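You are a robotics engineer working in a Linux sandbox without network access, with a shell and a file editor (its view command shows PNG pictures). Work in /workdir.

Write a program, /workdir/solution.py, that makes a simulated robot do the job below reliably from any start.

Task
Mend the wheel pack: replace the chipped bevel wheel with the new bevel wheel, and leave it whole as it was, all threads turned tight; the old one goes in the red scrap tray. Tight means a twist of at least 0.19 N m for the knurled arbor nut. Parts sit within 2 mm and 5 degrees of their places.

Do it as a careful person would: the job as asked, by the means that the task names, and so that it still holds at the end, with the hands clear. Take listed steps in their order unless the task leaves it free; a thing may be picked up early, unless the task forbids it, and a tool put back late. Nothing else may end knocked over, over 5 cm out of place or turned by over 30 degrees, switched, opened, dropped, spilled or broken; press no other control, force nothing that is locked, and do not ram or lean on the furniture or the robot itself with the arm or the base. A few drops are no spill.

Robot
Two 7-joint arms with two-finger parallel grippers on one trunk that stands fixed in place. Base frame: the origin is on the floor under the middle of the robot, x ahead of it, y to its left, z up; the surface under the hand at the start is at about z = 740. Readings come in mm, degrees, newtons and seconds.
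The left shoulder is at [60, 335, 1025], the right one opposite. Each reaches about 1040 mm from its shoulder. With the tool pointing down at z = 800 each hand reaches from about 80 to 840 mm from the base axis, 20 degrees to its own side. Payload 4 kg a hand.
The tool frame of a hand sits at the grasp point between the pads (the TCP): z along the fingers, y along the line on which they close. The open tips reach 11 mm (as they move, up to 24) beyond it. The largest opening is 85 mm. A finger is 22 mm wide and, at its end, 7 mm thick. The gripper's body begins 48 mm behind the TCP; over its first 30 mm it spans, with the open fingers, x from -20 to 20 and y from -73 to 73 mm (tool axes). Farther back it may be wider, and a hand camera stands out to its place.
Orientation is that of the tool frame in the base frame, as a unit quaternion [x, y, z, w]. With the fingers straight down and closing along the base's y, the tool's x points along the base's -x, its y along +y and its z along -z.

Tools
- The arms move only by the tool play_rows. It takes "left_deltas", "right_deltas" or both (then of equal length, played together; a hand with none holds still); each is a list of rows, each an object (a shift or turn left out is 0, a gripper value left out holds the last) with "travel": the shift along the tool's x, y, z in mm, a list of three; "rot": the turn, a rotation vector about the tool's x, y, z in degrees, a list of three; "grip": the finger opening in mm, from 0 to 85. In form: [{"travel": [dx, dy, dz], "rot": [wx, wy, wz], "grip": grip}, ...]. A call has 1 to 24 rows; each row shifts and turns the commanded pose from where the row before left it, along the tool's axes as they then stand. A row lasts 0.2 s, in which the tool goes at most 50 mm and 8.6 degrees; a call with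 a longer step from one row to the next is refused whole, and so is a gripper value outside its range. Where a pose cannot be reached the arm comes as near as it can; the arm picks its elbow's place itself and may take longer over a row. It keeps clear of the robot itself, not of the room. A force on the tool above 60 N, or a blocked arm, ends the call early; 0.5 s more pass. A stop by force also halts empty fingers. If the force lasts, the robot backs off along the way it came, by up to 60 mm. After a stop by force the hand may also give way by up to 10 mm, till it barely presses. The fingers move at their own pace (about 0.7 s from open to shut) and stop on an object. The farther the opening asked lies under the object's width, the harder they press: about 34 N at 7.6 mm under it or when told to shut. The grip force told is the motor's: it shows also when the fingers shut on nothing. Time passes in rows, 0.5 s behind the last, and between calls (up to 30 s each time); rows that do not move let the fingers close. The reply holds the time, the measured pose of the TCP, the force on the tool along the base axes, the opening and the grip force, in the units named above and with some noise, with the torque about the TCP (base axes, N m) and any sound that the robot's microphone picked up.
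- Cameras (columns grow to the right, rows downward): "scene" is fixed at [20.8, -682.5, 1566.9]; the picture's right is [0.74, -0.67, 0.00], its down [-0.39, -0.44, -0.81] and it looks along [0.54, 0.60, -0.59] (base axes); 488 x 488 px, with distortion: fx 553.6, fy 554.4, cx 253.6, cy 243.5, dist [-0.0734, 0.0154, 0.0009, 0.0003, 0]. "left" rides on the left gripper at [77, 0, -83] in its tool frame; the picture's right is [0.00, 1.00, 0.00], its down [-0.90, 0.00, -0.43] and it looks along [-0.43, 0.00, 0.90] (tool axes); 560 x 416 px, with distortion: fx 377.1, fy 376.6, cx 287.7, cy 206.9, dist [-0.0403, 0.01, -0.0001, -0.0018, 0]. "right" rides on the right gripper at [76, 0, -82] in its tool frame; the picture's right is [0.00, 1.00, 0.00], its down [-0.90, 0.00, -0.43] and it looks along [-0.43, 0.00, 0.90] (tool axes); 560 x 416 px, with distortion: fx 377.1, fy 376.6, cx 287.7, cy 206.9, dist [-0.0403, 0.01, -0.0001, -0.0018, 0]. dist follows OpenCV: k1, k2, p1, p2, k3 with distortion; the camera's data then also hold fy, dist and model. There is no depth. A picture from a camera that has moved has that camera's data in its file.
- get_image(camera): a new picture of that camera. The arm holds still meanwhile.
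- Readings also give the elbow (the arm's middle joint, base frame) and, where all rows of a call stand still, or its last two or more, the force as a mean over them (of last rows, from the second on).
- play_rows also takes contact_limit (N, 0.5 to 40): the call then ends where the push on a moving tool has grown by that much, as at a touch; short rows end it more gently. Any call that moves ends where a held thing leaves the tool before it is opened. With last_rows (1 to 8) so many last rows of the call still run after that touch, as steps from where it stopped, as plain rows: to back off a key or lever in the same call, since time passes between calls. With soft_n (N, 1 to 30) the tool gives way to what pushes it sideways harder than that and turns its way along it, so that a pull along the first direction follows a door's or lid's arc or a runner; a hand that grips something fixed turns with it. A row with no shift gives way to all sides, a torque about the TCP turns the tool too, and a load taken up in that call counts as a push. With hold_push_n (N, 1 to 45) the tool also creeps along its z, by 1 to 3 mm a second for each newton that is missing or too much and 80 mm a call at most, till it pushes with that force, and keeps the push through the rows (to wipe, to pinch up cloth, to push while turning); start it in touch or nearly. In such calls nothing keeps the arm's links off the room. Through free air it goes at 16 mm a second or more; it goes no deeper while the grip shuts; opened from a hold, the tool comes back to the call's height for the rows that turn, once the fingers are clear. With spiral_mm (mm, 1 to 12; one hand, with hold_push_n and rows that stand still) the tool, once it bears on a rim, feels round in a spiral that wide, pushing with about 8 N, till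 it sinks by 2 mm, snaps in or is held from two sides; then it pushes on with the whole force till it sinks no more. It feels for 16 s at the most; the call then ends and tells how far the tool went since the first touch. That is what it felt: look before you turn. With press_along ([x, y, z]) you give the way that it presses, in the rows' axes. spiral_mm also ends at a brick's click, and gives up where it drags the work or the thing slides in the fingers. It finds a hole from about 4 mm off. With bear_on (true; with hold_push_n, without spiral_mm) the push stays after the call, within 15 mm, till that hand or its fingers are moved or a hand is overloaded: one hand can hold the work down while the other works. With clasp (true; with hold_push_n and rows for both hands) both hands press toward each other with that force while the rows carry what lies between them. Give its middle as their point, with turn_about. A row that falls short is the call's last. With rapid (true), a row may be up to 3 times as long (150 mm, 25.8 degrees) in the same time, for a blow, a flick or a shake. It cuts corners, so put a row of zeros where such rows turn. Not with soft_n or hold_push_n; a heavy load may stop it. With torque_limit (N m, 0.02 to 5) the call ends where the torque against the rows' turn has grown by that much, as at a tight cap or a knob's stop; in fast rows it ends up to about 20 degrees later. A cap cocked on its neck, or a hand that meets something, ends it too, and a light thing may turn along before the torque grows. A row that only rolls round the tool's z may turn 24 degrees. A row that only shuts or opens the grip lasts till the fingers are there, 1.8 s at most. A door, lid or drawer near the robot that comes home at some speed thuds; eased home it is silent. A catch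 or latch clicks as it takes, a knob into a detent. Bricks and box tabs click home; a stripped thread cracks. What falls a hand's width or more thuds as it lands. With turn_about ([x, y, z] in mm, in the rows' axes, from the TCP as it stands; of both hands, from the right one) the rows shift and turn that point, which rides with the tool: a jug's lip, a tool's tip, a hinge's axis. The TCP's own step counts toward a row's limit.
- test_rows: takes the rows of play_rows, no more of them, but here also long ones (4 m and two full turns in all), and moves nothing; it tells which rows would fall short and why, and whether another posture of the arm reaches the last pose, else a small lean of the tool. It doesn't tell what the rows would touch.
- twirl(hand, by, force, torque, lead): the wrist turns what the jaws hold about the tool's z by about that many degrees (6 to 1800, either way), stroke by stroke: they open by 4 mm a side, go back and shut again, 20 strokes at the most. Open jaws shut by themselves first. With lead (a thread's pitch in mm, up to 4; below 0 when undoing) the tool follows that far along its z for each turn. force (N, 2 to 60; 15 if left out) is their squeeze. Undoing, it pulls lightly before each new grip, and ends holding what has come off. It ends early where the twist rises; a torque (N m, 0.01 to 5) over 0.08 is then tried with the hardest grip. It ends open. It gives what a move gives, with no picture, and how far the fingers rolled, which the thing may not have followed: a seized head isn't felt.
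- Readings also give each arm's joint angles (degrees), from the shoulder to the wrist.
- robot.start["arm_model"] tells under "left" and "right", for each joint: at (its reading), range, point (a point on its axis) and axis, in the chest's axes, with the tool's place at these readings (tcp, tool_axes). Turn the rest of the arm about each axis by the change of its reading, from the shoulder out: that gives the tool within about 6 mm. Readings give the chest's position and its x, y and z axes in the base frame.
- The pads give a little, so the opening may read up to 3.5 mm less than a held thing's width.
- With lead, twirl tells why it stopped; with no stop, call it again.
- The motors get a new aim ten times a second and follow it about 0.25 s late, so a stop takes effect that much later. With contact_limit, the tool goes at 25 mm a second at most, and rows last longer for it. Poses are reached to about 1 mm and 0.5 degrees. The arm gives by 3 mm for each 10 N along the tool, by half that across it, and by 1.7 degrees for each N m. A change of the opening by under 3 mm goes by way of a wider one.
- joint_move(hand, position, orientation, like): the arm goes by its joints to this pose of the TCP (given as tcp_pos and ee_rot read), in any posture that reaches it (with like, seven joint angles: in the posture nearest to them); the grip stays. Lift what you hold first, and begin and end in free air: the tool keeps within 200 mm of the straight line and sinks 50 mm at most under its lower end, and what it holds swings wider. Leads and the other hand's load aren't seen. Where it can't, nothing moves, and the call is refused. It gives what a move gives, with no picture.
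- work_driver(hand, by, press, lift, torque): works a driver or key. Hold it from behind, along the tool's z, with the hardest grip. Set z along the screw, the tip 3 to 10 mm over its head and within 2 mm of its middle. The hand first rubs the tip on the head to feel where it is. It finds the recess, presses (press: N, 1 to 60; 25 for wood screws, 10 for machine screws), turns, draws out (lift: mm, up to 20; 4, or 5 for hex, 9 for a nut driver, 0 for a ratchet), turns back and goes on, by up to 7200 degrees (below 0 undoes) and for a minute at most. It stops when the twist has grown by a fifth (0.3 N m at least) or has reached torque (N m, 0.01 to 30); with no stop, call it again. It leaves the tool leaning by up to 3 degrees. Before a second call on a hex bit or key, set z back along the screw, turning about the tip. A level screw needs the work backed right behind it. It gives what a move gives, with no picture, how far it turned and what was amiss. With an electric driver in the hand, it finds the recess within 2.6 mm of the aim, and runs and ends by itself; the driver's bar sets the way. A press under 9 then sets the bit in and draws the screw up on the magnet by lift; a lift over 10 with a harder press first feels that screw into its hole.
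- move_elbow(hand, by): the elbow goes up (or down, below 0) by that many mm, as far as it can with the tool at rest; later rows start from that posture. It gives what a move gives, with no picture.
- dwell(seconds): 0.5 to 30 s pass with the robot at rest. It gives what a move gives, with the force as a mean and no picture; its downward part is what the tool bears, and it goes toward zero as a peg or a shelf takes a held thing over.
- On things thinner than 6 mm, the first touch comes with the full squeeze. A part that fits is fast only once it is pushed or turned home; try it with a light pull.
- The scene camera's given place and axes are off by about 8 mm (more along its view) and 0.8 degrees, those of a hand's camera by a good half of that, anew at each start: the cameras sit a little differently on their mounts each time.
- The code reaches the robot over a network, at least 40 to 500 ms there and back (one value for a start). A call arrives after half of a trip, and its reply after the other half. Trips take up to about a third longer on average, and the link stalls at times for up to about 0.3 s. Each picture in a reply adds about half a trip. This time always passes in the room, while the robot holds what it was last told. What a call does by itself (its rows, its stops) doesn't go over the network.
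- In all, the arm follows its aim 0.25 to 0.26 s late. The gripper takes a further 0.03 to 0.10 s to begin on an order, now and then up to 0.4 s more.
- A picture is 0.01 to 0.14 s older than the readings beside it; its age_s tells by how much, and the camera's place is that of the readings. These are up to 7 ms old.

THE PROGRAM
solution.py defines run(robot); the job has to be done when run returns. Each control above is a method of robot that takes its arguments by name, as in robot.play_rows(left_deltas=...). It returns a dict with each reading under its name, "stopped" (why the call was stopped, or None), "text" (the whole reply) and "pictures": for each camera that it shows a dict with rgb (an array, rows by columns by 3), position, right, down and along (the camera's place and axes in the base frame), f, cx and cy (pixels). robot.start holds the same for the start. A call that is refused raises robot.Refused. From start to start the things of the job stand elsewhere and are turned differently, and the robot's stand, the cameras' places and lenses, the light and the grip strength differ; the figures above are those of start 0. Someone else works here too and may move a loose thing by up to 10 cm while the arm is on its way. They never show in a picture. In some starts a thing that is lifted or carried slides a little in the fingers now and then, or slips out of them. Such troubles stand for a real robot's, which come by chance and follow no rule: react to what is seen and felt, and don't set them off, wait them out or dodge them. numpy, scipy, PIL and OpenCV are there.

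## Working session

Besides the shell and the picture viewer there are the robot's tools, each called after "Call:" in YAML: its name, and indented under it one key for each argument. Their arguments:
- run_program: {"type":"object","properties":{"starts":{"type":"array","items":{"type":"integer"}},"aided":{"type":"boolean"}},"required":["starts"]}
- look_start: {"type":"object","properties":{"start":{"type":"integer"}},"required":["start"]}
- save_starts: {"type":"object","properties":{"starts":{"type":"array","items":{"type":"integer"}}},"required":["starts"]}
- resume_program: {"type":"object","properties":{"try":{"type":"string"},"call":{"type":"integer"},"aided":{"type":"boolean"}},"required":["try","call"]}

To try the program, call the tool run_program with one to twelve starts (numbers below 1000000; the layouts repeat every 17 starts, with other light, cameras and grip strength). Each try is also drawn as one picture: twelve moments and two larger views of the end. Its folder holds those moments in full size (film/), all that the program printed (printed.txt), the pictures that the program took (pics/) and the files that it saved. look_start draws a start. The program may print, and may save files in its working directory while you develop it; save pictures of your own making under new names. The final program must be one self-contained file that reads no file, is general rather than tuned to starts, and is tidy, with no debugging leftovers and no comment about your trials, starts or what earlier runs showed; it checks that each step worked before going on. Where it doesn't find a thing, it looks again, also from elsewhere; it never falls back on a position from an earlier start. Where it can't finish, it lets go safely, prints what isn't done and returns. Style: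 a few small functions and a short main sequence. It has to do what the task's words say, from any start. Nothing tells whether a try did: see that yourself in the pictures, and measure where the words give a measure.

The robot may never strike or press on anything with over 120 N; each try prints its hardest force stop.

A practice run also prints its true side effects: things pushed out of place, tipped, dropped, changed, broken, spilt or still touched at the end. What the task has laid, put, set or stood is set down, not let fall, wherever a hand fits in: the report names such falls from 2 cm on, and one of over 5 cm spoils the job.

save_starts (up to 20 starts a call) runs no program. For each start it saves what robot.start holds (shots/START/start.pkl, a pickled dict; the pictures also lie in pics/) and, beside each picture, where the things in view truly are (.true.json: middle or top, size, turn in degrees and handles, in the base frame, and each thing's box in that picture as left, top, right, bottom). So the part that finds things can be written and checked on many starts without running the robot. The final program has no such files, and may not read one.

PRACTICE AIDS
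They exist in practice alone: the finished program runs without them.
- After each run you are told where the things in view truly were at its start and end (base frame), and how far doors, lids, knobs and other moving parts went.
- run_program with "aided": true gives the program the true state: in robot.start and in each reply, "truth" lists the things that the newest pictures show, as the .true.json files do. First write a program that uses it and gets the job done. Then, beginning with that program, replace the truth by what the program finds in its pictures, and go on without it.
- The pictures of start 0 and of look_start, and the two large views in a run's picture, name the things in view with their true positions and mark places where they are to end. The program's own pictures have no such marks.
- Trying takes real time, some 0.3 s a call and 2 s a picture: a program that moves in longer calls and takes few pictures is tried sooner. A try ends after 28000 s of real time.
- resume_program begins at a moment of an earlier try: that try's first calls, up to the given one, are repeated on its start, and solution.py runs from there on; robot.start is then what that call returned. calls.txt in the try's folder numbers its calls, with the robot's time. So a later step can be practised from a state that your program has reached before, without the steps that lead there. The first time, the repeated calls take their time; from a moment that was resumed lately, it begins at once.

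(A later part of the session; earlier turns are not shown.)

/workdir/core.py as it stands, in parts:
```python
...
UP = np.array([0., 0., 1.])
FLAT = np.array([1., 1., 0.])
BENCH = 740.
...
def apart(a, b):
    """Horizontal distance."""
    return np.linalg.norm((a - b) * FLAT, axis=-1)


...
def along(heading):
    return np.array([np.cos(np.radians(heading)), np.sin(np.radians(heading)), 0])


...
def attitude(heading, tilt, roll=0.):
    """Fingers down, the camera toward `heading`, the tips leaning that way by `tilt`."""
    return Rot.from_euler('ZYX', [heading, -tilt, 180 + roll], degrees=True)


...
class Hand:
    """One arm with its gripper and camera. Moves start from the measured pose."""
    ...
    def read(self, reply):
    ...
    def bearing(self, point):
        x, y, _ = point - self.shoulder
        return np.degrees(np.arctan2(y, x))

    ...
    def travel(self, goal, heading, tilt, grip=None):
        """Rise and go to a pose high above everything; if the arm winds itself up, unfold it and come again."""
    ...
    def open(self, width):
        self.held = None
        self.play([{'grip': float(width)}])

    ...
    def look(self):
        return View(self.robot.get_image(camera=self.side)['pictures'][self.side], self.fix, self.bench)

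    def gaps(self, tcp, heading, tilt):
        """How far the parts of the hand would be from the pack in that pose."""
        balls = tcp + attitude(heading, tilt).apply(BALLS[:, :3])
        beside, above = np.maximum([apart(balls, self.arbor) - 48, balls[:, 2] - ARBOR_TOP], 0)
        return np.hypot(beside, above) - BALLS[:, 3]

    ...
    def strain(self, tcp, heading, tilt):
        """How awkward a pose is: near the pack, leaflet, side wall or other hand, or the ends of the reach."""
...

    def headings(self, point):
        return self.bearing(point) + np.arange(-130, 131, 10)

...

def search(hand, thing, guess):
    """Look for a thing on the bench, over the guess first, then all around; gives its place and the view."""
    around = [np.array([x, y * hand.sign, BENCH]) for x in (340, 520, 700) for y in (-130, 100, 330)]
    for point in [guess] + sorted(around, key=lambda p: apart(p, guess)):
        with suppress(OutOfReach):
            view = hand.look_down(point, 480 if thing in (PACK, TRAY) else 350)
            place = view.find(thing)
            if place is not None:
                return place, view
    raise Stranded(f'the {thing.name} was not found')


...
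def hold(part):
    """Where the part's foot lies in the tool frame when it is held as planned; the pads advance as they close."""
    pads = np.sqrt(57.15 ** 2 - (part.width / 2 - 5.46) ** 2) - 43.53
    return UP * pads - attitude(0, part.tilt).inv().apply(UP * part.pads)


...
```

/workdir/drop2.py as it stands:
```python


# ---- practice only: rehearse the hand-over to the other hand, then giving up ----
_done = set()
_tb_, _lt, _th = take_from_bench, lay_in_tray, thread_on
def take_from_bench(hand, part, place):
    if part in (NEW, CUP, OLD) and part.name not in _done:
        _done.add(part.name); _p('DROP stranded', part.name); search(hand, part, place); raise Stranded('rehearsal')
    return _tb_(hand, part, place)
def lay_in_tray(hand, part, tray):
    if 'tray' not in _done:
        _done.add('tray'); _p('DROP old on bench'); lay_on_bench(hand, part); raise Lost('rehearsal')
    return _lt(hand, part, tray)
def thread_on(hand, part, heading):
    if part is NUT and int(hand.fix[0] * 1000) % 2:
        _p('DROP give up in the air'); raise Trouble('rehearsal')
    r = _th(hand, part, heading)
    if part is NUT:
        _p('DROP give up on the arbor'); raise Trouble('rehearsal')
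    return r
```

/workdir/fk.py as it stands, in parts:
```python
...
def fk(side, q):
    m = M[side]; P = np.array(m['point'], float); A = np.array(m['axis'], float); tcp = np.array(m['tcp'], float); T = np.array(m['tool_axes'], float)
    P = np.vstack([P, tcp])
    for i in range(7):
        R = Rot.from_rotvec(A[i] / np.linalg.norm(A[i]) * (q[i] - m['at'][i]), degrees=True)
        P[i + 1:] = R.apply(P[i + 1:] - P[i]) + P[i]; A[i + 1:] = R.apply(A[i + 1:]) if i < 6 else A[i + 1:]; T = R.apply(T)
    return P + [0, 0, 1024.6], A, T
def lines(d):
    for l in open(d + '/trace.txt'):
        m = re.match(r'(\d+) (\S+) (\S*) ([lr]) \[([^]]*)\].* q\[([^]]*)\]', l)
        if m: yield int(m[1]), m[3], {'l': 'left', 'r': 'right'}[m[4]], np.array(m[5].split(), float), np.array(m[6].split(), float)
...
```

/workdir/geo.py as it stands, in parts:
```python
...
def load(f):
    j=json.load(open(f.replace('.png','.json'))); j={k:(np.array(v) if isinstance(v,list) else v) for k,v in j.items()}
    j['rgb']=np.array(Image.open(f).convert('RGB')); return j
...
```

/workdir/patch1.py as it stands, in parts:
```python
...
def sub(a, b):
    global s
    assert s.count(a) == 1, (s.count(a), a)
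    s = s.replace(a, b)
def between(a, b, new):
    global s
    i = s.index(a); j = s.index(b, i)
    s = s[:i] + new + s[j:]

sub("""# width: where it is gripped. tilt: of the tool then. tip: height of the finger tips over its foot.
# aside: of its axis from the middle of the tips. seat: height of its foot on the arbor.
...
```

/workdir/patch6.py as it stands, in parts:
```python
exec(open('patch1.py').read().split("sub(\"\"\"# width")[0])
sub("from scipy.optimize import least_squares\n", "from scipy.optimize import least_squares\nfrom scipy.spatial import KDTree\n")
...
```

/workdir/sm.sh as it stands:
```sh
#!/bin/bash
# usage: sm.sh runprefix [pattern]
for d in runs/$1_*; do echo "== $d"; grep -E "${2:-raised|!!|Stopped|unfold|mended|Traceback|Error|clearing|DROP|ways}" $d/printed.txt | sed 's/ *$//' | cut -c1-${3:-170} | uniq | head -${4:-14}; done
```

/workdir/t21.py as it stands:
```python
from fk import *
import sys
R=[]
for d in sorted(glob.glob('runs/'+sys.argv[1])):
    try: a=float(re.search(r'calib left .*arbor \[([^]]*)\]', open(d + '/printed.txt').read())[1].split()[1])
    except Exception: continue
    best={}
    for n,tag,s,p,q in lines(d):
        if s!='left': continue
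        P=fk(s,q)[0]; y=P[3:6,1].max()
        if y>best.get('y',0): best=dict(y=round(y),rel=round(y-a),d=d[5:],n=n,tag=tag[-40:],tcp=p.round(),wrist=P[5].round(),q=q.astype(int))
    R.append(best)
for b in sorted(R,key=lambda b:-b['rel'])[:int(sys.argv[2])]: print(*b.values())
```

```bash
cd /workdir && python - <<'E'
from fk import *
for d,a,b in (('028_start57',360,378),('022_start13',366,378),('023_start43',224,238)):
    print(d)
    for n,tag,s,p,q in lines('runs/'+d):
        if a<=n<=b and s=='left':
            P,A,T=fk(s,q); print(n,tag[-26:],p.round(),'elbow',P[3].round(),'wrist',P[5].round(),q.astype(int))
E
grep -l move_elbow *.py old/*.py
```

```text
028_start57
370 _from_bench:cup/search:cup [458. 131. 982.] elbow [ 269.  520. 1337.] wrist [ 419.  254. 1263.] [-40  43 -87 107  38  51  15]
372 take_from_bench:cup [458. 132. 990.] elbow [ 261.  520. 1342.] wrist [ 418.  256. 1274.] [-41  42 -88 106  37  53  16]
373 take_from_bench:cup [474.  68. 988.] elbow [ 394.  371. 1277.] wrist [ 474.   67. 1297.] [ -5  54 -86  80  54  93  79]
374 take_from_bench:cup [473.  69. 813.] elbow [ 445.  374. 1188.] wrist [ 471.   69. 1118.] [ -5  68 -77  95  68  76  68]
376 take_from_bench:cup [476.  71. 786.] elbow [ 451.  374. 1174.] wrist [ 477.   71. 1095.] [ -5  70 -75  95  70  74  68]
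377 take_from_bench:cup [475.  70. 787.] elbow [ 449.  367. 1181.] wrist [ 473.   65. 1096.] [ -4  69 -74  95  70  74  68]
378 take_from_bench:cup [475.  70. 786.] elbow [ 451.  374. 1174.] wrist [ 479.   73. 1090.] [ -5  70 -74  95  70  74  68]
022_start13
366 r:arbor/lay_on_bench:arbor [ 450.  350. 1090.] elbow [ 139.  342. 1438.] wrist [ 451.  352. 1399.] [-5 11 -2 86  0 83  3]
367 r:arbor/lay_on_bench:arbor [380. 102. 995.] elbow [ 159.  288. 1431.] wrist [ 379.  102. 1306.] [ 26  15 -12  99   4  66 -63]
368  [381. 104. 995.] elbow [ 159.  288. 1431.] wrist [ 379.  102. 1306.] [ 26  15 -12  99   4  66 -62]
369 m_bench:arbor/search:arbor [327.  67. 983.] elbow [ 103.  237. 1433.] wrist [ 216.   -4. 1266.] [  68   14    4  108   27   64 -111]
371 m_bench:arbor/search:arbor [327.  66. 990.] elbow [ 105.  238. 1433.] wrist [ 223.   -4. 1271.] [  67   14    4  107   26   65 -110]
372 m_bench:arbor/search:arbor [372. 156. 982.] elbow [ 257.  509. 1351.] wrist [ 437.  267. 1261.] [135 -40  96 108  17  66  77]
374 take_from_bench:arbor [372. 156. 990.] elbow [ 253.  512. 1351.] wrist [ 439.  272. 1268.] [134 -40  95 107  16  67  77]
375 take_from_bench:arbor [223. 121. 990.] elbow [  62.  350. 1445.] wrist [ 222.  121. 1301.] [ 79  -3  26 120   2  62 -41]
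376 take_from_bench:arbor [224. 121. 811.] elbow [ 125.  184. 1414.] wrist [ 220.  122. 1121.] [ 68  22  20 139 -21  22 -16]
378 take_from_bench:arbor [222. 118. 782.] elbow [ 155.  155. 1395.] wrist [ 225.  116. 1091.] [ 63  28  14 139 -26  16 -13]
023_start43
224 on_arbor:cup/thread_on:cup [554.  79. 964.] elbow [ 337.  298. 1340.] wrist [ 558.   84. 1274.] [  8  42 -37  68  24  77 -16]
226 on_arbor:cup/thread_on:cup [554.  78. 948.] elbow [ 336.  293. 1340.] wrist [ 552.   78. 1262.] [  9  42 -36  70  25  75 -17]
227 on_arbor:cup/thread_on:cup [553.  78. 930.] elbow [ 342.  292. 1335.] wrist [ 551.   76. 1243.] [  9  43 -36  72  25  72 -17]
228 put_on_arbor:cup [554.  78. 889.] elbow [ 357.  290. 1320.] wrist [ 549.   72. 1198.] [  9  46 -36  76  27  67 -19]
229 put_on_arbor:cup [554.  78. 889.] elbow [ 357.  290. 1320.] wrist [ 549.   72. 1198.] [  9  46 -36  76  27  67 -19]
230 put_on_arbor:cup [553.  79. 989.] elbow [ 331.  294. 1345.] wrist [ 554.   78. 1293.] [  9  41 -37  66  24  81 -15]
231 rom_bench:long/search:long [399. 181. 984.] elbow [ 226.  530. 1356.] wrist [ 427.  308. 1262.] [-48  39 -82 107  17  60  67]
233 take_from_bench:long [399. 180. 989.] elbow [ 226.  530. 1356.] wrist [ 431.  310. 1266.] [-48  39 -82 106  16  61  67]
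234 take_from_bench:long [386. 116. 990.] elbow [ 211.  354. 1417.] wrist [ 384.  119. 1298.] [ -6  22 -53 100  19  68   1]
235 take_from_bench:long [385. 116. 824.] elbow [ 310.  315. 1363.] wrist [ 385.  114. 1133.] [  5  37 -41 114  36  42 -14]
237 take_from_bench:long [386. 117. 800.] elbow [ 321.  305. 1354.] wrist [ 386.  115. 1112.] [  7  39 -38 115  38  38 -16]
```

```bash
cd /workdir && cat > patch7.py <<'E'
exec(open('patch1.py').read().split("sub(\"\"\"# width")[0])
between("    def headings(self, point):", "def search(", '''    def headings(self, point, most=130):
        return self.bearing(point) + np.arange(-most, most + 1, 10)

    def look_down(self, point, height=350):
        """Take a picture of a point on the bench from `height` over it, past the fingers and what they hold."""
        def pose(heading, tilt):
            beyond = height * np.tan(np.radians(25 - tilt)) - (130 if self.held else 30)
            eye = point * FLAT + UP * (BENCH + height) + along(heading) * beyond
            return eye - attitude(heading, tilt).apply([77, 0, -83]), heading, tilt
        poses = [pose(heading, tilt) for heading in self.headings(point, 60) for tilt in (25, 12, 0)]
        self.travel(*min(poses, key=lambda p: self.strain(*p) - p[2] / 4), None if self.held else 85)
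        return self.look()


''')
open('core.py','w').write(s)
E
python patch7.py && cat > t22.py <<'E'
import pickle, numpy as np
from core import *
np.set_printoptions(suppress=True, precision=0, linewidth=200)
class R: start=pickle.load(open('shots/0/start.pkl','rb'))
l,r=Hand(R,'left'),Hand(R,'right'); l.other,r.other=r,l
for h in (l,r):
    h.travel=lambda tcp,hd,t,g=None,h=h: print('  tcp',tcp,'turn',round(hd-h.bearing(tcp)),'tilt',t,'strain',round(h.strain(tcp,hd,t)),'wrist',round(apart(tcp-attitude(hd,t).apply(UP*310),h.shoulder)),'gap',round(h.gaps(tcp,hd,t).min()))
    h.look=lambda: None
for a in ([555,78,740],[655,-122,740]):
    l.arbor=np.array(a,float); print(a)
    for p,H in [((600,0),480),(a[:2],400),((a[0]-110,a[1]+90),490),((a[0]-80,a[1]+170),350),((395,8),350),((385,118),350),((435,208),350),((295,8),350),((313,227),350)]+[((x,y),350) for x in (340,520,700) for y in (-130,100,330)]:
        print(p,H,end=''); l.look_down(np.array([*p,740.]),H)
E
python t22.py
```

```text
[555, 78, 740]
(600, 0) 480  tcp [ 545.   34. 1112.] turn 0 tilt 25 strain 0 wrist 440 gap 161
[555, 78] 400  tcp [ 498.  108. 1032.] turn 0 tilt 25 strain 0 wrist 362 gap 82
(445, 168) 490  tcp [ 468.  158. 1133.] turn 0 tilt 12 strain 0 wrist 380 gap 193
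(475, 248) 350  tcp [468. 249. 993.] turn 0 tilt 12 strain 1 wrist 352 gap 129
(395, 8) 350  tcp [390.  13. 993.] turn 0 tilt 12 strain 0 wrist 396 gap 116
(385, 118) 350  tcp [ 432.   87. 1007.] turn 0 tilt 0 strain 0 wrist 447 gap 83
(435, 208) 350  tcp [ 488.  190. 1007.] turn 0 tilt 0 strain 0 wrist 452 gap 88
(295, 8) 350  tcp [ 328.  -38. 1007.] turn 0 tilt 0 strain 0 wrist 459 gap 182
(313, 227) 350  tcp [ 365.  205. 1007.] turn 0 tilt 0 strain 16 wrist 331 gap 167
(340, -130) 350  tcp [328. -66. 982.] turn -23 tilt 25 strain 2 wrist 365 gap 173
(340, 100) 350  tcp [ 383.   64. 1007.] turn 0 tilt 0 strain 0 wrist 422 gap 119
(340, 330) 350  tcp [ 396.  329. 1007.] turn 0 tilt 0 strain 11 wrist 336 gap 222
(520, -130) 350  tcp [474. -84. 982.] turn 0 tilt 25 strain 0 wrist 458 gap 106
(520, 100) 350  tcp [514. 103. 993.] turn 0 tilt 12 strain 0 wrist 445 gap 42
(520, 330) 350  tcp [513. 330. 993.] turn 0 tilt 12 strain 0 wrist 388 gap 175
(700, -130) 350  tcp [648. -92. 982.] turn 0 tilt 25 strain 0 wrist 595 gap 125
(700, 100) 350  tcp [639. 122. 982.] turn 0 tilt 25 strain 0 wrist 486 gap 46
(700, 330) 350  tcp [635. 331. 982.] turn 0 tilt 25 strain 0 wrist 444 gap 170
[655, -122, 740]
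(600, 0) 480  tcp [ 545.   34. 1112.] turn 0 tilt 25 strain 0 wrist 440 gap 208
[655, -122] 400  tcp [ 604.  -83. 1032.] turn 0 tilt 25 strain 0 wrist 555 gap 82
(545, -32) 490  tcp [ 493.    7. 1122.] turn 0 tilt 25 strain 0 wrist 412 gap 225
(575, 48) 350  tcp [518.  79. 982.] turn 0 tilt 25 strain 0 wrist 394 gap 171
(395, 8) 350  tcp [390.  13. 993.] turn 0 tilt 12 strain 0 wrist 396 gap 226
(385, 118) 350  tcp [ 432.   87. 1007.] turn 0 tilt 0 strain 0 wrist 447 gap 223
(435, 208) 350  tcp [ 488.  190. 1007.] turn 0 tilt 0 strain 0 wrist 452 gap 278
(295, 8) 350  tcp [ 328.  -38. 1007.] turn 0 tilt 0 strain 0 wrist 459 gap 265
(313, 227) 350  tcp [ 365.  205. 1007.] turn 0 tilt 0 strain 16 wrist 331 gap 335
(340, -130) 350  tcp [328. -66. 982.] turn -23 tilt 25 strain 2 wrist 365 gap 242
(340, 100) 350  tcp [ 383.   64. 1007.] turn 0 tilt 0 strain 0 wrist 422 gap 239
(340, 330) 350  tcp [ 375.  286. 1007.] turn -42 tilt 0 strain 67 wrist 319 gap 377
(520, -130) 350  tcp [474. -84. 982.] turn 0 tilt 25 strain 0 wrist 458 gap 117
(520, 100) 350  tcp [514. 103. 993.] turn 0 tilt 12 strain 0 wrist 445 gap 196
(520, 330) 350  tcp [478. 281. 982.] turn 57 tilt 25 strain 6 wrist 366 gap 330
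(700, -130) 350  tcp [648. -92. 982.] turn 0 tilt 25 strain 0 wrist 595 gap 31
(700, 100) 350  tcp [639. 122. 982.] turn 0 tilt 25 strain 0 wrist 486 gap 168
(700, 330) 350  tcp [639. 308. 982.] turn 22 tilt 25 strain 2 wrist 461 gap 321
```

```bash
cd /workdir && sed -i '/^def thread_on/,$d; s/_done/_done2/g' drop2.py && cat core.py tail.py drop.py drop2.py > solution.py && python -c "import solution"
```

```text
(no output)
```

Call:
run_program:
  starts: [56,57,59,63,64,68]
  aided: true

```text
start 56: the program ran to its end; ended at 1151 s after 604 calls; force stops 0; side effects: none; picture: runs/029_start56/film.png
truly, at the start (base frame, mm): flute wheel middle [655.0, -122.0, 804.0], turned -90.0 degrees; bevel wheel middle [583.0, 208.0, 750.0], turned -73.0 degrees; middle spacer middle [655.0, -122.0, 854.0], turned -90.0 degrees; cup wheel middle [655.0, -122.0, 876.0], turned -90.0 degrees; long spacer middle [655.0, -122.0, 886.0], turned -90.0 degrees; knurled arbor nut middle [655.0, -122.0, 911.0], turned -90.0 degrees; chipped bevel wheel middle [655.0, -122.0, 836.0], turned -90.0 degrees; red scrap tray inside top [650.0, -354.0, 744.0], turned 65.0 degrees
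truly, at the end (base frame, mm): flute wheel middle [655.0, -122.0, 804.0], turned -90.0 degrees; bevel wheel middle [655.0, -122.0, 836.0], turned -86.0 degrees; middle spacer middle [656.0, -122.0, 854.0], turned -87.0 degrees; cup wheel middle [655.0, -122.0, 876.0], turned -81.0 degrees; long spacer middle [655.0, -121.0, 886.0], turned -85.0 degrees; knurled arbor nut middle [655.0, -122.0, 911.0], turned -57.0 degrees; chipped bevel wheel middle [647.0, -354.0, 754.0], turned -52.0 degrees; red scrap tray inside top [650.0, -354.0, 744.0], turned 65.0 degrees; red scrap tray middle [650.0, -354.0, 754.0], turned -115.0 degrees

start 57: the program ran to its end; ended at 869 s after 548 calls; force stops 0; side effects: none; picture: runs/029_start57/film.png
truly, at the start (base frame, mm): flute wheel middle [605.0, 28.0, 804.0], turned -90.0 degrees; bevel wheel middle [525.0, 175.0, 750.0], turned -136.0 degrees; middle spacer middle [605.0, 28.0, 854.0], turned -90.0 degrees; cup wheel middle [605.0, 28.0, 876.0], turned -90.0 degrees; long spacer middle [605.0, 28.0, 886.0], turned -90.0 degrees; knurled arbor nut middle [605.0, 28.0, 911.0], turned -90.0 degrees; chipped bevel wheel middle [605.0, 28.0, 836.0], turned -90.0 degrees; red scrap tray inside top [597.0, -242.0, 744.0], turned 75.0 degrees
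truly, at the end (base frame, mm): flute wheel middle [605.0, 28.0, 804.0], turned -90.0 degrees; bevel wheel middle [605.0, 28.0, 836.0], turned 169.0 degrees; cup wheel middle [605.0, 28.0, 876.0], turned -77.0 degrees; long spacer middle [605.0, 28.0, 886.0], turned -107.0 degrees; knurled arbor nut middle [605.0, 28.0, 911.0], turned -36.0 degrees; chipped bevel wheel middle [598.0, -242.0, 754.0], turned -97.0 degrees; red scrap tray middle [597.0, -242.0, 754.0], turned -105.0 degrees

start 59: the program ran to its end; ended at 990 s after 606 calls; force stops 0; side effects: none; picture: runs/029_start59/film.png
truly, at the start (base frame, mm): flute wheel middle [555.0, 78.0, 804.0], turned -90.0 degrees; bevel wheel middle [586.0, 241.0, 750.0], turned -66.0 degrees; middle spacer middle [555.0, 78.0, 854.0], turned -90.0 degrees; cup wheel middle [555.0, 78.0, 876.0], turned -90.0 degrees; long spacer middle [555.0, 78.0, 886.0], turned -90.0 degrees; knurled arbor nut middle [555.0, 78.0, 911.0], turned -90.0 degrees; chipped bevel wheel middle [555.0, 78.0, 836.0], turned -90.0 degrees; red scrap tray inside top [528.0, -176.0, 744.0], turned 87.0 degrees
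truly, at the end (base frame, mm): flute wheel middle [555.0, 78.0, 804.0], turned -90.0 degrees; bevel wheel middle [555.0, 78.0, 836.0], turned -79.0 degrees; cup wheel middle [555.0, 78.0, 876.0], turned -105.0 degrees; long spacer middle [555.0, 78.0, 886.0], turned 109.0 degrees; knurled arbor nut middle [555.0, 78.0, 911.0], turned -101.0 degrees; chipped bevel wheel middle [530.0, -169.0, 754.0], turned 157.0 degrees; red scrap tray inside top [528.0, -176.0, 744.0], turned 87.0 degrees; red scrap tray middle [528.0, -176.0, 754.0], turned -93.0 degrees

start 63: the program ran to its end; ended at 1028 s after 593 calls; force stops 0; side effects: none; picture: runs/029_start63/film.png
truly, at the start (base frame, mm): flute wheel middle [655.0, -22.0, 804.0], turned -90.0 degrees; bevel wheel middle [541.0, 70.0, 750.0], turned 171.0 degrees; middle spacer middle [655.0, -22.0, 854.0], turned -90.0 degrees; cup wheel middle [655.0, -22.0, 876.0], turned -90.0 degrees; long spacer middle [655.0, -22.0, 886.0], turned -90.0 degrees; knurled arbor nut middle [655.0, -22.0, 911.0], turned -90.0 degrees; chipped bevel wheel middle [655.0, -22.0, 836.0], turned -90.0 degrees; red scrap tray inside top [748.0, -276.0, 744.0], turned 76.0 degrees
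truly, at the end (base frame, mm): flute wheel middle [655.0, -22.0, 804.0], turned -90.0 degrees; bevel wheel middle [655.0, -21.0, 836.0], turned 167.0 degrees; middle spacer middle [655.0, -22.0, 854.0], turned -89.0 degrees; cup wheel middle [655.0, -22.0, 876.0], turned -128.0 degrees; long spacer middle [655.0, -22.0, 886.0], turned -76.0 degrees; knurled arbor nut middle [655.0, -22.0, 911.0], turned -112.0 degrees; chipped bevel wheel middle [748.0, -278.0, 754.0], turned -96.0 degrees; red scrap tray inside top [748.0, -276.0, 744.0], turned 76.0 degrees

start 64: the program ran to its end; ended at 1224 s after 695 calls; force stops 0; side effects: none; picture: runs/029_start64/film.png
truly, at the start (base frame, mm): flute wheel middle [555.0, 28.0, 804.0], turned -90.0 degrees; bevel wheel middle [511.0, 180.0, 750.0], turned -106.0 degrees; middle spacer middle [555.0, 28.0, 854.0], turned -90.0 degrees; cup wheel middle [555.0, 28.0, 876.0], turned -90.0 degrees; long spacer middle [555.0, 28.0, 886.0], turned -90.0 degrees; knurled arbor nut middle [555.0, 28.0, 911.0], turned -90.0 degrees; chipped bevel wheel middle [555.0, 28.0, 836.0], turned -90.0 degrees; red scrap tray inside top [477.0, -182.0, 744.0], turned 103.0 degrees; red scrap tray middle [477.0, -182.0, 754.0], turned -77.0 degrees
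truly, at the end (base frame, mm): flute wheel middle [555.0, 28.0, 804.0], turned -89.0 degrees; bevel wheel middle [555.0, 28.0, 836.0], turned -151.0 degrees; middle spacer middle [555.0, 28.0, 854.0], turned -77.0 degrees; cup wheel middle [555.0, 28.0, 876.0], turned -69.0 degrees; long spacer middle [555.0, 28.0, 886.0], turned 50.0 degrees; knurled arbor nut middle [555.0, 28.0, 911.0], turned -138.0 degrees; chipped bevel wheel middle [481.0, -186.0, 754.0], turned 8.0 degrees; red scrap tray inside top [477.0, -182.0, 744.0], turned 103.0 degrees; red scrap tray middle [477.0, -182.0, 754.0], turned -77.0 degrees

start 68: the program ran to its end; ended at 1135 s after 648 calls; force stops 0; side effects: none; picture: runs/029_start68/film.png
truly, at the start (base frame, mm): flute wheel middle [555.0, 28.0, 804.0], turned -90.0 degrees; bevel wheel middle [359.0, 107.0, 750.0], turned -114.0 degrees; middle spacer middle [555.0, 28.0, 854.0], turned -90.0 degrees; cup wheel middle [555.0, 28.0, 876.0], turned -90.0 degrees; long spacer middle [555.0, 28.0, 886.0], turned -90.0 degrees; knurled arbor nut middle [555.0, 28.0, 911.0], turned -90.0 degrees; chipped bevel wheel middle [555.0, 28.0, 836.0], turned -90.0 degrees; red scrap tray inside top [694.0, -284.0, 744.0], turned 72.0 degrees
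truly, at the end (base frame, mm): flute wheel middle [555.0, 28.0, 804.0], turned -90.0 degrees; bevel wheel middle [555.0, 28.0, 836.0], turned -171.0 degrees; cup wheel middle [555.0, 28.0, 876.0], turned -84.0 degrees; long spacer middle [555.0, 28.0, 886.0], turned 166.0 degrees; knurled arbor nut middle [555.0, 28.0, 911.0], turned 84.0 degrees; chipped bevel wheel middle [691.0, -284.0, 754.0], turned 149.0 degrees; red scrap tray inside top [694.0, -284.0, 744.0], turned 72.0 degrees; red scrap tray middle [694.0, -284.0, 754.0], turned -108.0 degrees
```

```bash
cd /workdir; ./sm.sh 029 "raised|!!|Stopped|unfold|mended|Traceback|Error|DROP|ways" 190 24; python t21.py '029_*' 6
```

```text
== runs/029_start56
264 DROP long spacer [673.4 122.7 771. ] heading 47 from arbor [ 27.3 253.5   0. ]
272 ways right [680.4 131.1 740. ] [(32, 50, 45, -10), (32, -20, -135, 40)] {'centre': [680.0, 133.0, 756.0], 'yaw': -46.0, 'tilt': 90}
418 DROP old on bench
438 DROP stranded chipped bevel wheel
531 DROP stranded new bevel wheel
676 DROP stranded cup wheel
818 DROP flip
906 !! ['take_from_bench:arbor'] ['heard: thud']
906 raised in take_from_bench:arbor Lost('the arbor nut slipped out of the fingers')
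979 raised in screw_on:arbor Lost('the nut slid past the thread and was turned over')
The wheel pack is mended.
== runs/029_start57
195 raised in unscrew Lost('the arbor nut slipped out of the fingers')
250 DROP long spacer [ 450.5 -168.5  772. ] heading -12 from arbor [-142.4 -200.1    0. ]
257 ways left [ 458.9 -177.9  740. ] [(32, 50, -9, -10), (32, -20, -189, 40), (32, -20, 81, 40)] {'centre': [460.0, -177.0, 756.0], 'yaw': -101.0, 'tilt': 90}
384 DROP old on bench
402 DROP stranded chipped bevel wheel
474 DROP stranded new bevel wheel
582 DROP stranded cup wheel
690 DROP flip
717 !! ['lay_on_bench:arbor'] ['heard: thud']
717 raised in lay_on_bench:arbor Lost('the arbor nut slipped out of the fingers')
The wheel pack is mended.
== runs/029_start59
229 DROP long spacer [415.4  48.7 772. ] heading 52 from arbor [-133.6  -20.4    0. ]
240 ways left [433.2  51.7 740. ] [(32, -20, -126, 40), (32, 50, 54, -10), (32, 0, -126, 60)] {'centre': [434.0, 52.0, 756.0], 'yaw': -38.0, 'tilt': 90}
383 DROP old on bench
399 DROP stranded chipped bevel wheel
489 DROP stranded new bevel wheel
612 DROP stranded cup wheel
722 DROP flip
840 raised in screw_on:arbor Lost('the nut slid past the thread and was turned over')
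The wheel pack is mended.
== runs/029_start63
242 DROP long spacer [ 595.6 -148.2  772.3] heading -12 from arbor [ -46.7 -130.5    0. ]
250 ways right [ 608.8 -147.2  740. ] [(32, 50, -12, -10), (32, 0, -12, 60), (32, -20, -12, 40)] {'centre': [609.0, -147.0, 756.0], 'yaw': -102.0, 'tilt': 90}
385 DROP old on bench
401 DROP stranded chipped bevel wheel
475 DROP stranded new bevel wheel
595 DROP stranded cup wheel
732 !! ['take_from_bench:arbor'] ['heard: thud']
732 raised in take_from_bench:arbor Lost('the arbor nut slipped out of the fingers')
746 DROP flip
869 raised in screw_on:arbor Lost('the nut slid past the thread and was turned over')
The wheel pack is mended.
== runs/029_start64
209 !! ['lay_on_bench:arbor'] ['heard: thud']
209 raised in lay_on_bench:arbor Lost('the arbor nut slipped out of the fingers')
232 !! ['take_from_bench:arbor'] ['stopped in row 8 (left hand): the held thing left the tool; the commanded pose is now the measured one']
232 raised in take_from_bench:arbor Lost('the arbor nut slipped out of the fingers')
236 ways left [566.9 -67.6 740. ] [(43, -20, -128, -20), (43, 50, 12, 50), (43, -20, -148, -20)] {'centre': [567.0, -68.0, 748.0], 'yaw': -3.0, 'tilt': 0}
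334 DROP long spacer [379.4 -35.5 772.4] heading 2 from arbor [-163.3  -60.3    0. ]
342 ways left [390.9 -35.5 740. ] [(32, -20, -174, 40), (32, 0, -174, 60), (32, 50, 6, -10)] {'centre': [391.0, -36.0, 756.0], 'yaw': -88.0, 'tilt': 90}
486 DROP old on bench
504 DROP stranded chipped bevel wheel
614 DROP stranded new bevel wheel
680 !! ['take_from_bench:new'] ['stopped in row 8 (left hand): the held thing left the tool; the commanded pose is now the measured one']
680 raised in take_from_bench:new Lost('the new bevel wheel slipped out of the fingers')
772 DROP stranded cup wheel
903 DROP flip
1045 raised in screw_on:arbor Lost('the nut slid past the thread and was turned over')
The wheel pack is mended.
== runs/029_start68
244 DROP long spacer [564.3 185.9 771.9] heading 24 from arbor [ 19.  162.4   0. ]
252 ways left [574.2 200.2 740. ] [(32, -20, 24, 40), (32, 0, 24, 60), (32, 50, 24, -10)] {'centre': [575.0, 201.0, 756.0], 'yaw': -66.0, 'tilt': 90}
389 DROP old on bench
405 DROP stranded chipped bevel wheel
486 !! ['take_from_bench:chipped'] ['stopped in row 8 (right hand): the held thing left the tool; the commanded pose is now the measured one']
486 raised in take_from_bench:chipped Lost('the chipped bevel wheel slipped out of the fingers')
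527 DROP stranded new bevel wheel
602 !! refused joint_move it found no way there; nothing moved [0, 5, 0, 120, 0, -30, 0]
602 !! refused joint_move it found no way there; nothing moved [0, 12, 0, 80, 0, 88, 0]
602 unfold left ['thread_on:new'] 141 -> 148
640 unfold left [] 153 -> 0
672 DROP stranded cup wheel
796 DROP flip
924 raised in screw_on:arbor Lost('the nut slid past the thread and was turned over')
945 !! ['take_from_bench:arbor'] ['stopped in row 7 (left hand): the held thing left the tool; the commanded pose is now the measured one']
945 raised in take_from_bench:arbor Lost('the arbor nut slipped out of the fingers')
974 !! ['take_from_bench:arbor'] ['stopped in row 8 (left hand): the held thing left the tool; the commanded pose is now the measured one']
974 raised in take_from_bench:arbor Lost('the arbor nut slipped out of the fingers')
The wheel pack is mended.
531 503 029_start64 296 take_from_bench:chipped [309.  90. 773.] [ 435.  217. 1023.] [-27  89 -86 116  63  63  54]
358 480 029_start56 317  [ 449.  351. 1089.] [ 444.  358. 1401.] [-6 10 -2 87  0 82  3]
493 466 029_start68 241  [ 373.  185. 1041.] [ 379.  187. 1350.] [ -30   47 -106   99   44   95   45]
356 378 029_start63 257  [ 449.  349. 1088.] [ 451.  356. 1394.] [-4 11  0 87  0 83  3]
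376 348 029_start57 331  [ 451.  349. 1091.] [ 451.  352. 1401.] [-26  13 -29  85   6  83  -3]
386 308 029_start59 514 arbor/turn_over:arbor/lay_on_bench:arbor [429. 122. 989.] [ 429.  122. 1300.] [-12  33 -66  93  31  74  78]
```

```bash
cd /workdir && cp core.py old/core_029.py && cat core.py tail.py > solution.py && python -c "import solution" && ls runs | tail -3
```

```text
029_start63
029_start64
029_start68
```

Call:
run_program:
  starts: [69,70,71,72,73,74,75,76,77,78,79,80]
  aided: true

```text
start 69: the program ran to its end; ended at 574 s after 352 calls; force stops 0; side effects: none; picture: runs/030_start69/film.png
truly, at the start (base frame, mm): flute wheel middle [555.0, 78.0, 804.0], turned -90.0 degrees; bevel wheel middle [478.0, 210.0, 750.0], turned -74.0 degrees; middle spacer middle [555.0, 78.0, 854.0], turned -90.0 degrees; cup wheel middle [555.0, 78.0, 876.0], turned -90.0 degrees; long spacer middle [555.0, 78.0, 886.0], turned -90.0 degrees; knurled arbor nut middle [555.0, 78.0, 911.0], turned -90.0 degrees; chipped bevel wheel middle [555.0, 78.0, 836.0], turned -90.0 degrees; red scrap tray inside top [543.0, -259.0, 744.0], turned 76.0 degrees
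truly, at the end (base frame, mm): flute wheel middle [555.0, 78.0, 804.0], turned -90.0 degrees; bevel wheel middle [555.0, 78.0, 836.0], turned -132.0 degrees; middle spacer middle [555.0, 78.0, 854.0], turned -90.0 degrees; cup wheel middle [555.0, 78.0, 876.0], turned -89.0 degrees; long spacer middle [555.0, 78.0, 886.0], turned -94.0 degrees; knurled arbor nut middle [555.0, 78.0, 911.0], turned -75.0 degrees; chipped bevel wheel middle [546.0, -252.0, 754.0], turned -160.0 degrees; red scrap tray inside top [543.0, -259.0, 744.0], turned 76.0 degrees; red scrap tray middle [543.0, -259.0, 754.0], turned -104.0 degrees

start 70: the program ran to its end; ended at 561 s after 347 calls; force stops 0; side effects: none; picture: runs/030_start70/film.png
truly, at the start (base frame, mm): flute wheel middle [555.0, 78.0, 804.0], turned -90.0 degrees; bevel wheel middle [632.0, 208.0, 750.0], turned -174.0 degrees; middle spacer middle [555.0, 78.0, 854.0], turned -90.0 degrees; cup wheel middle [555.0, 78.0, 876.0], turned -90.0 degrees; long spacer middle [555.0, 78.0, 886.0], turned -90.0 degrees; knurled arbor nut middle [555.0, 78.0, 911.0], turned -90.0 degrees; chipped bevel wheel middle [555.0, 78.0, 836.0], turned -90.0 degrees; red scrap tray inside top [485.0, -112.0, 744.0], turned 99.0 degrees; red scrap tray middle [485.0, -112.0, 754.0], turned -81.0 degrees
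truly, at the end (base frame, mm): flute wheel middle [555.0, 78.0, 804.0], turned -90.0 degrees; bevel wheel middle [556.0, 78.0, 836.0], turned -180.0 degrees; middle spacer middle [555.0, 78.0, 854.0], turned -90.0 degrees; cup wheel middle [555.0, 78.0, 876.0], turned -90.0 degrees; long spacer middle [555.0, 78.0, 886.0], turned -110.0 degrees; knurled arbor nut middle [555.0, 78.0, 911.0], turned -72.0 degrees; chipped bevel wheel middle [485.0, -111.0, 754.0], turned -142.0 degrees; red scrap tray inside top [485.0, -112.0, 744.0], turned 99.0 degrees; red scrap tray middle [485.0, -112.0, 754.0], turned -81.0 degrees

start 71: the program ran to its end; ended at 671 s after 355 calls; force stops 0; side effects: none; picture: runs/030_start71/film.png
truly, at the start (base frame, mm): flute wheel middle [555.0, 78.0, 804.0], turned -90.0 degrees; bevel wheel middle [553.0, 256.0, 750.0], turned -15.0 degrees; middle spacer middle [555.0, 78.0, 854.0], turned -90.0 degrees; cup wheel middle [555.0, 78.0, 876.0], turned -90.0 degrees; long spacer middle [555.0, 78.0, 886.0], turned -90.0 degrees; knurled arbor nut middle [555.0, 78.0, 911.0], turned -90.0 degrees; chipped bevel wheel middle [555.0, 78.0, 836.0], turned -90.0 degrees; red scrap tray inside top [487.0, -191.0, 744.0], turned 51.0 degrees; red scrap tray middle [487.0, -191.0, 754.0], turned -129.0 degrees
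truly, at the end (base frame, mm): flute wheel middle [555.0, 78.0, 804.0], turned -90.0 degrees; bevel wheel middle [555.0, 78.0, 836.0], turned -74.0 degrees; middle spacer middle [555.0, 78.0, 854.0], turned -102.0 degrees; cup wheel middle [555.0, 78.0, 876.0], turned -74.0 degrees; long spacer middle [555.0, 78.0, 886.0], turned -102.0 degrees; knurled arbor nut middle [555.0, 78.0, 911.0], turned -78.0 degrees; chipped bevel wheel middle [491.0, -186.0, 754.0], turned -160.0 degrees; red scrap tray inside top [487.0, -191.0, 744.0], turned 51.0 degrees; red scrap tray middle [487.0, -191.0, 754.0], turned -129.0 degrees

start 72: the program ran to its end; ended at 734 s after 393 calls; force stops 0; side effects: none; picture: runs/030_start72/film.png
truly, at the start (base frame, mm): flute wheel middle [655.0, -22.0, 804.0], turned -90.0 degrees; bevel wheel middle [487.0, 76.0, 750.0], turned -118.0 degrees; middle spacer middle [655.0, -22.0, 854.0], turned -90.0 degrees; cup wheel middle [655.0, -22.0, 876.0], turned -90.0 degrees; long spacer middle [655.0, -22.0, 886.0], turned -90.0 degrees; knurled arbor nut middle [655.0, -22.0, 911.0], turned -90.0 degrees; chipped bevel wheel middle [655.0, -22.0, 836.0], turned -90.0 degrees; red scrap tray inside top [632.0, -359.0, 744.0], turned 103.0 degrees
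truly, at the end (base frame, mm): flute wheel middle [655.0, -22.0, 804.0], turned -90.0 degrees; short spacer middle [655.0, -21.0, 820.0], turned -90.0 degrees; bevel wheel middle [655.0, -22.0, 836.0], turned -156.0 degrees; cup wheel middle [656.0, -22.0, 876.0], turned -100.0 degrees; long spacer middle [655.0, -21.0, 886.0], turned -100.0 degrees; knurled arbor nut middle [655.0, -22.0, 911.0], turned -75.0 degrees; chipped bevel wheel middle [633.0, -357.0, 754.0], turned -120.0 degrees; red scrap tray inside top [632.0, -359.0, 744.0], turned 103.0 degrees; red scrap tray middle [632.0, -359.0, 754.0], turned -77.0 degrees

start 73: the program ran to its end; ended at 648 s after 358 calls; force stops 0; side effects: none; picture: runs/030_start73/film.png
truly, at the start (base frame, mm): flute wheel middle [655.0, -122.0, 804.0], turned -90.0 degrees; bevel wheel middle [583.0, 208.0, 750.0], turned -73.0 degrees; middle spacer middle [655.0, -122.0, 854.0], turned -90.0 degrees; cup wheel middle [655.0, -122.0, 876.0], turned -90.0 degrees; long spacer middle [655.0, -122.0, 886.0], turned -90.0 degrees; knurled arbor nut middle [655.0, -122.0, 911.0], turned -90.0 degrees; chipped bevel wheel middle [655.0, -122.0, 836.0], turned -90.0 degrees; red scrap tray inside top [650.0, -354.0, 744.0], turned 65.0 degrees
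truly, at the end (base frame, mm): flute wheel middle [655.0, -122.0, 804.0], turned -90.0 degrees; short spacer middle [655.0, -122.0, 820.0], turned -90.0 degrees; bevel wheel middle [655.0, -122.0, 836.0], turned 175.0 degrees; middle spacer middle [655.0, -122.0, 854.0], turned -88.0 degrees; cup wheel middle [655.0, -122.0, 876.0], turned -96.0 degrees; long spacer middle [655.0, -121.0, 886.0], turned -89.0 degrees; knurled arbor nut middle [655.0, -122.0, 911.0], turned -76.0 degrees; chipped bevel wheel middle [647.0, -355.0, 754.0], turned -105.0 degrees; red scrap tray inside top [650.0, -354.0, 744.0], turned 65.0 degrees; red scrap tray middle [650.0, -354.0, 754.0], turned -115.0 degrees

start 74: the program ran to its end; ended at 703 s after 372 calls; force stops 0; side effects: none; picture: runs/030_start74/film.png
truly, at the start (base frame, mm): flute wheel middle [605.0, 28.0, 804.0], turned -90.0 degrees; bevel wheel middle [525.0, 175.0, 750.0], turned -136.0 degrees; middle spacer middle [605.0, 28.0, 854.0], turned -90.0 degrees; cup wheel middle [605.0, 28.0, 876.0], turned -90.0 degrees; long spacer middle [605.0, 28.0, 886.0], turned -90.0 degrees; knurled arbor nut middle [605.0, 28.0, 911.0], turned -90.0 degrees; chipped bevel wheel middle [605.0, 28.0, 836.0], turned -90.0 degrees; red scrap tray inside top [597.0, -242.0, 744.0], turned 75.0 degrees
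truly, at the end (base frame, mm): flute wheel middle [605.0, 28.0, 804.0], turned -90.0 degrees; bevel wheel middle [605.0, 28.0, 836.0], turned 175.0 degrees; cup wheel middle [605.0, 28.0, 876.0], turned -89.0 degrees; long spacer middle [605.0, 28.0, 886.0], turned -96.0 degrees; knurled arbor nut middle [605.0, 28.0, 911.0], turned -58.0 degrees; chipped bevel wheel middle [598.0, -238.0, 754.0], turned -114.0 degrees; red scrap tray middle [597.0, -242.0, 754.0], turned -105.0 degrees

start 75: the program ran to its end; ended at 579 s after 345 calls; force stops 0; side effects: none; picture: runs/030_start75/film.png
truly, at the start (base frame, mm): flute wheel middle [655.0, 78.0, 804.0], turned -90.0 degrees; bevel wheel middle [602.0, 222.0, 750.0], turned 88.0 degrees; middle spacer middle [655.0, 78.0, 854.0], turned -90.0 degrees; cup wheel middle [655.0, 78.0, 876.0], turned -90.0 degrees; long spacer middle [655.0, 78.0, 886.0], turned -90.0 degrees; knurled arbor nut middle [655.0, 78.0, 911.0], turned -90.0 degrees; chipped bevel wheel middle [655.0, 78.0, 836.0], turned -90.0 degrees; red scrap tray inside top [587.0, -251.0, 744.0], turned 54.0 degrees
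truly, at the end (base frame, mm): flute wheel middle [655.0, 78.0, 804.0], turned -90.0 degrees; bevel wheel middle [655.0, 78.0, 836.0], turned 55.0 degrees; cup wheel middle [655.0, 77.0, 876.0], turned -90.0 degrees; long spacer middle [655.0, 78.0, 886.0], turned -91.0 degrees; knurled arbor nut middle [655.0, 78.0, 911.0], turned 41.0 degrees; chipped bevel wheel middle [591.0, -247.0, 754.0], turned -128.0 degrees; red scrap tray inside top [587.0, -251.0, 744.0], turned 54.0 degrees; red scrap tray middle [587.0, -251.0, 754.0], turned -126.0 degrees

start 76: the program ran to its end; ended at 550 s after 340 calls; force stops 0; side effects: none; picture: runs/030_start76/film.png
truly, at the start (base frame, mm): flute wheel middle [555.0, 78.0, 804.0], turned -90.0 degrees; bevel wheel middle [585.0, 241.0, 750.0], turned -66.0 degrees; middle spacer middle [555.0, 78.0, 854.0], turned -90.0 degrees; cup wheel middle [555.0, 78.0, 876.0], turned -90.0 degrees; long spacer middle [555.0, 78.0, 886.0], turned -90.0 degrees; knurled arbor nut middle [555.0, 78.0, 911.0], turned -90.0 degrees; chipped bevel wheel middle [555.0, 78.0, 836.0], turned -90.0 degrees; red scrap tray inside top [528.0, -176.0, 744.0], turned 87.0 degrees
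truly, at the end (base frame, mm): flute wheel middle [555.0, 78.0, 804.0], turned -90.0 degrees; bevel wheel middle [555.0, 78.0, 836.0], turned -75.0 degrees; cup wheel middle [555.0, 78.0, 876.0], turned -87.0 degrees; long spacer middle [555.0, 78.0, 886.0], turned -89.0 degrees; knurled arbor nut middle [555.0, 78.0, 911.0], turned -59.0 degrees; chipped bevel wheel middle [528.0, -176.0, 754.0], turned -150.0 degrees; red scrap tray inside top [528.0, -176.0, 744.0], turned 87.0 degrees; red scrap tray middle [528.0, -176.0, 754.0], turned -93.0 degrees

start 77: the program ran to its end; ended at 558 s after 357 calls; force stops 0; side effects: none; picture: runs/030_start77/film.png
truly, at the start (base frame, mm): flute wheel middle [555.0, 78.0, 804.0], turned -90.0 degrees; bevel wheel middle [593.0, 234.0, 750.0], turned -77.0 degrees; middle spacer middle [555.0, 78.0, 854.0], turned -90.0 degrees; cup wheel middle [555.0, 78.0, 876.0], turned -90.0 degrees; long spacer middle [555.0, 78.0, 886.0], turned -90.0 degrees; knurled arbor nut middle [555.0, 78.0, 911.0], turned -90.0 degrees; chipped bevel wheel middle [555.0, 78.0, 836.0], turned -90.0 degrees; red scrap tray inside top [544.0, -207.0, 744.0], turned 91.0 degrees; red scrap tray middle [544.0, -207.0, 754.0], turned -89.0 degrees
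truly, at the end (base frame, mm): flute wheel middle [555.0, 78.0, 804.0], turned -90.0 degrees; bevel wheel middle [555.0, 78.0, 836.0], turned -94.0 degrees; middle spacer middle [555.0, 78.0, 854.0], turned -90.0 degrees; cup wheel middle [555.0, 78.0, 876.0], turned -88.0 degrees; long spacer middle [555.0, 78.0, 886.0], turned -89.0 degrees; knurled arbor nut middle [555.0, 78.0, 911.0], turned -76.0 degrees; chipped bevel wheel middle [545.0, -204.0, 754.0], turned -144.0 degrees; red scrap tray inside top [545.0, -207.0, 744.0], turned 91.0 degrees; red scrap tray middle [545.0, -207.0, 754.0], turned -89.0 degrees

start 78: the program ran to its end; ended at 631 s after 367 calls; force stops 0; side effects: none; picture: runs/030_start78/film.png
truly, at the start (base frame, mm): flute wheel middle [605.0, 78.0, 804.0], turned -90.0 degrees; bevel wheel middle [655.0, 292.0, 750.0], turned -24.0 degrees; middle spacer middle [605.0, 78.0, 854.0], turned -90.0 degrees; cup wheel middle [605.0, 78.0, 876.0], turned -90.0 degrees; long spacer middle [605.0, 78.0, 886.0], turned -90.0 degrees; knurled arbor nut middle [605.0, 78.0, 911.0], turned -90.0 degrees; chipped bevel wheel middle [605.0, 78.0, 836.0], turned -90.0 degrees; red scrap tray inside top [590.0, -149.0, 744.0], turned 113.0 degrees
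truly, at the end (base frame, mm): flute wheel middle [605.0, 78.0, 804.0], turned -90.0 degrees; bevel wheel middle [605.0, 78.0, 836.0], turned -76.0 degrees; cup wheel middle [606.0, 78.0, 876.0], turned -126.0 degrees; long spacer middle [605.0, 78.0, 886.0], turned -90.0 degrees; knurled arbor nut middle [605.0, 78.0, 911.0], turned -83.0 degrees; chipped bevel wheel middle [588.0, -147.0, 754.0], turned -109.0 degrees; red scrap tray inside top [590.0, -149.0, 744.0], turned 113.0 degrees; red scrap tray middle [590.0, -149.0, 754.0], turned -67.0 degrees

start 79: the program ran to its end; ended at 606 s after 340 calls; force stops 0; side effects: none; picture: runs/030_start79/film.png
truly, at the start (base frame, mm): flute wheel middle [555.0, -22.0, 804.0], turned -90.0 degrees; bevel wheel middle [700.0, 219.0, 750.0], turned -153.0 degrees; middle spacer middle [555.0, -22.0, 854.0], turned -90.0 degrees; cup wheel middle [555.0, -22.0, 876.0], turned -90.0 degrees; long spacer middle [555.0, -22.0, 886.0], turned -90.0 degrees; knurled arbor nut middle [555.0, -22.0, 911.0], turned -90.0 degrees; chipped bevel wheel middle [555.0, -22.0, 836.0], turned -90.0 degrees; red scrap tray inside top [510.0, -252.0, 744.0], turned 61.0 degrees; red scrap tray middle [510.0, -252.0, 754.0], turned -119.0 degrees
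truly, at the end (base frame, mm): flute wheel middle [555.0, -22.0, 804.0], turned -90.0 degrees; short spacer middle [555.0, -21.0, 820.0], turned -90.0 degrees; bevel wheel middle [555.0, -22.0, 836.0], turned -168.0 degrees; long spacer middle [555.0, -22.0, 886.0], turned -91.0 degrees; chipped bevel wheel middle [511.0, -249.0, 754.0], turned -162.0 degrees; red scrap tray inside top [510.0, -252.0, 744.0], turned 61.0 degrees; red scrap tray middle [510.0, -252.0, 754.0], turned -119.0 degrees

start 80: the program ran to its end; ended at 628 s after 360 calls; force stops 0; side effects: none; picture: runs/030_start80/film.png
truly, at the start (base frame, mm): flute wheel middle [655.0, -22.0, 804.0], turned -90.0 degrees; bevel wheel middle [541.0, 70.0, 750.0], turned 171.0 degrees; middle spacer middle [655.0, -22.0, 854.0], turned -90.0 degrees; cup wheel middle [655.0, -22.0, 876.0], turned -90.0 degrees; long spacer middle [655.0, -22.0, 886.0], turned -90.0 degrees; knurled arbor nut middle [655.0, -22.0, 911.0], turned -90.0 degrees; chipped bevel wheel middle [655.0, -22.0, 836.0], turned -90.0 degrees; red scrap tray inside top [748.0, -277.0, 744.0], turned 76.0 degrees
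truly, at the end (base frame, mm): flute wheel middle [655.0, -22.0, 804.0], turned -90.0 degrees; short spacer middle [655.0, -22.0, 820.0], turned -90.0 degrees; bevel wheel middle [655.0, -22.0, 836.0], turned 132.0 degrees; cup wheel middle [655.0, -22.0, 876.0], turned -92.0 degrees; long spacer middle [655.0, -22.0, 886.0], turned -90.0 degrees; knurled arbor nut middle [655.0, -22.0, 911.0], turned -71.0 degrees; chipped bevel wheel middle [749.0, -275.0, 754.0], turned -113.0 degrees; red scrap tray inside top [748.0, -277.0, 744.0], turned 76.0 degrees
```

```bash
cd /workdir; R=$(ls runs | tail -1 | cut -c1-3); ./sm.sh $R "raised|!!|Stopped|unfold|Traceback|Error|ways" 170 14; python t21.py "${R}_*" 3; grep -L mended runs/${R}_*/printed.txt
```

```text
== runs/030_start69
== runs/030_start70
== runs/030_start71
426 !! ['take_from_bench:cup'] ['stopped in row 8 (left hand): the held thing left the tool; the commanded pose is now the measured one']
426 raised in take_from_bench:cup Lost('the cup wheel slipped out of the fingers')
== runs/030_start72
272 !! ['take_from_arbor:cup'] ['stopped in row 14 (right hand): the held thing left the tool; the commanded pose is now the measured one']
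272 raised in take_from_arbor:cup Lost('the cup wheel slipped out of the fingers')
395 !! ['take_from_bench:new'] ['heard: thud', 'stopped in row 8 (left hand): the held thing left the tool; the commanded pose is now the measured one']
395 raised in take_from_bench:new Lost('the new bevel wheel slipped out of the fingers')
== runs/030_start73
356 !! ['thread_on:new'] ['heard: thud', 'stopped in row 9 (left hand): the held thing left the tool; the commanded pose is now the measured one']
356 raised in thread_on:new Lost('the new bevel wheel slipped out of the fingers')
== runs/030_start74
220 !! ['lay_on_bench:arbor'] ['heard: thud', 'stopped in row 7 (left hand): the held thing left the tool; the commanded pose is now the measured one']
220 raised in lay_on_bench:arbor Lost('the arbor nut slipped out of the fingers')
434 !! ['take_from_bench:middle'] ['heard: thud']
434 raised in take_from_bench:middle Lost('the middle spacer slipped out of the fingers')
== runs/030_start75
== runs/030_start76
== runs/030_start77
== runs/030_start78
401 !! ['take_from_bench:cup'] ['stopped in row 8 (left hand): the held thing left the tool; the commanded pose is now the measured one']
401 raised in take_from_bench:cup Lost('the cup wheel slipped out of the fingers')
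== runs/030_start79
== runs/030_start80
353 475 030_start73 17  [ 450.  351. 1093.] [ 451.  353. 1400.] [-6 11 -3 86  1 83  2]
400 421 030_start72 228  [ 448.  349. 1090.] [ 446.  349. 1398.] [-38  15 -46  86  11  84  -8]
381 403 030_start79 7 calibrate [554. -14. 968.] [ 573.  162. 1221.] [ -8  48 -52  77   4  54  67]
```

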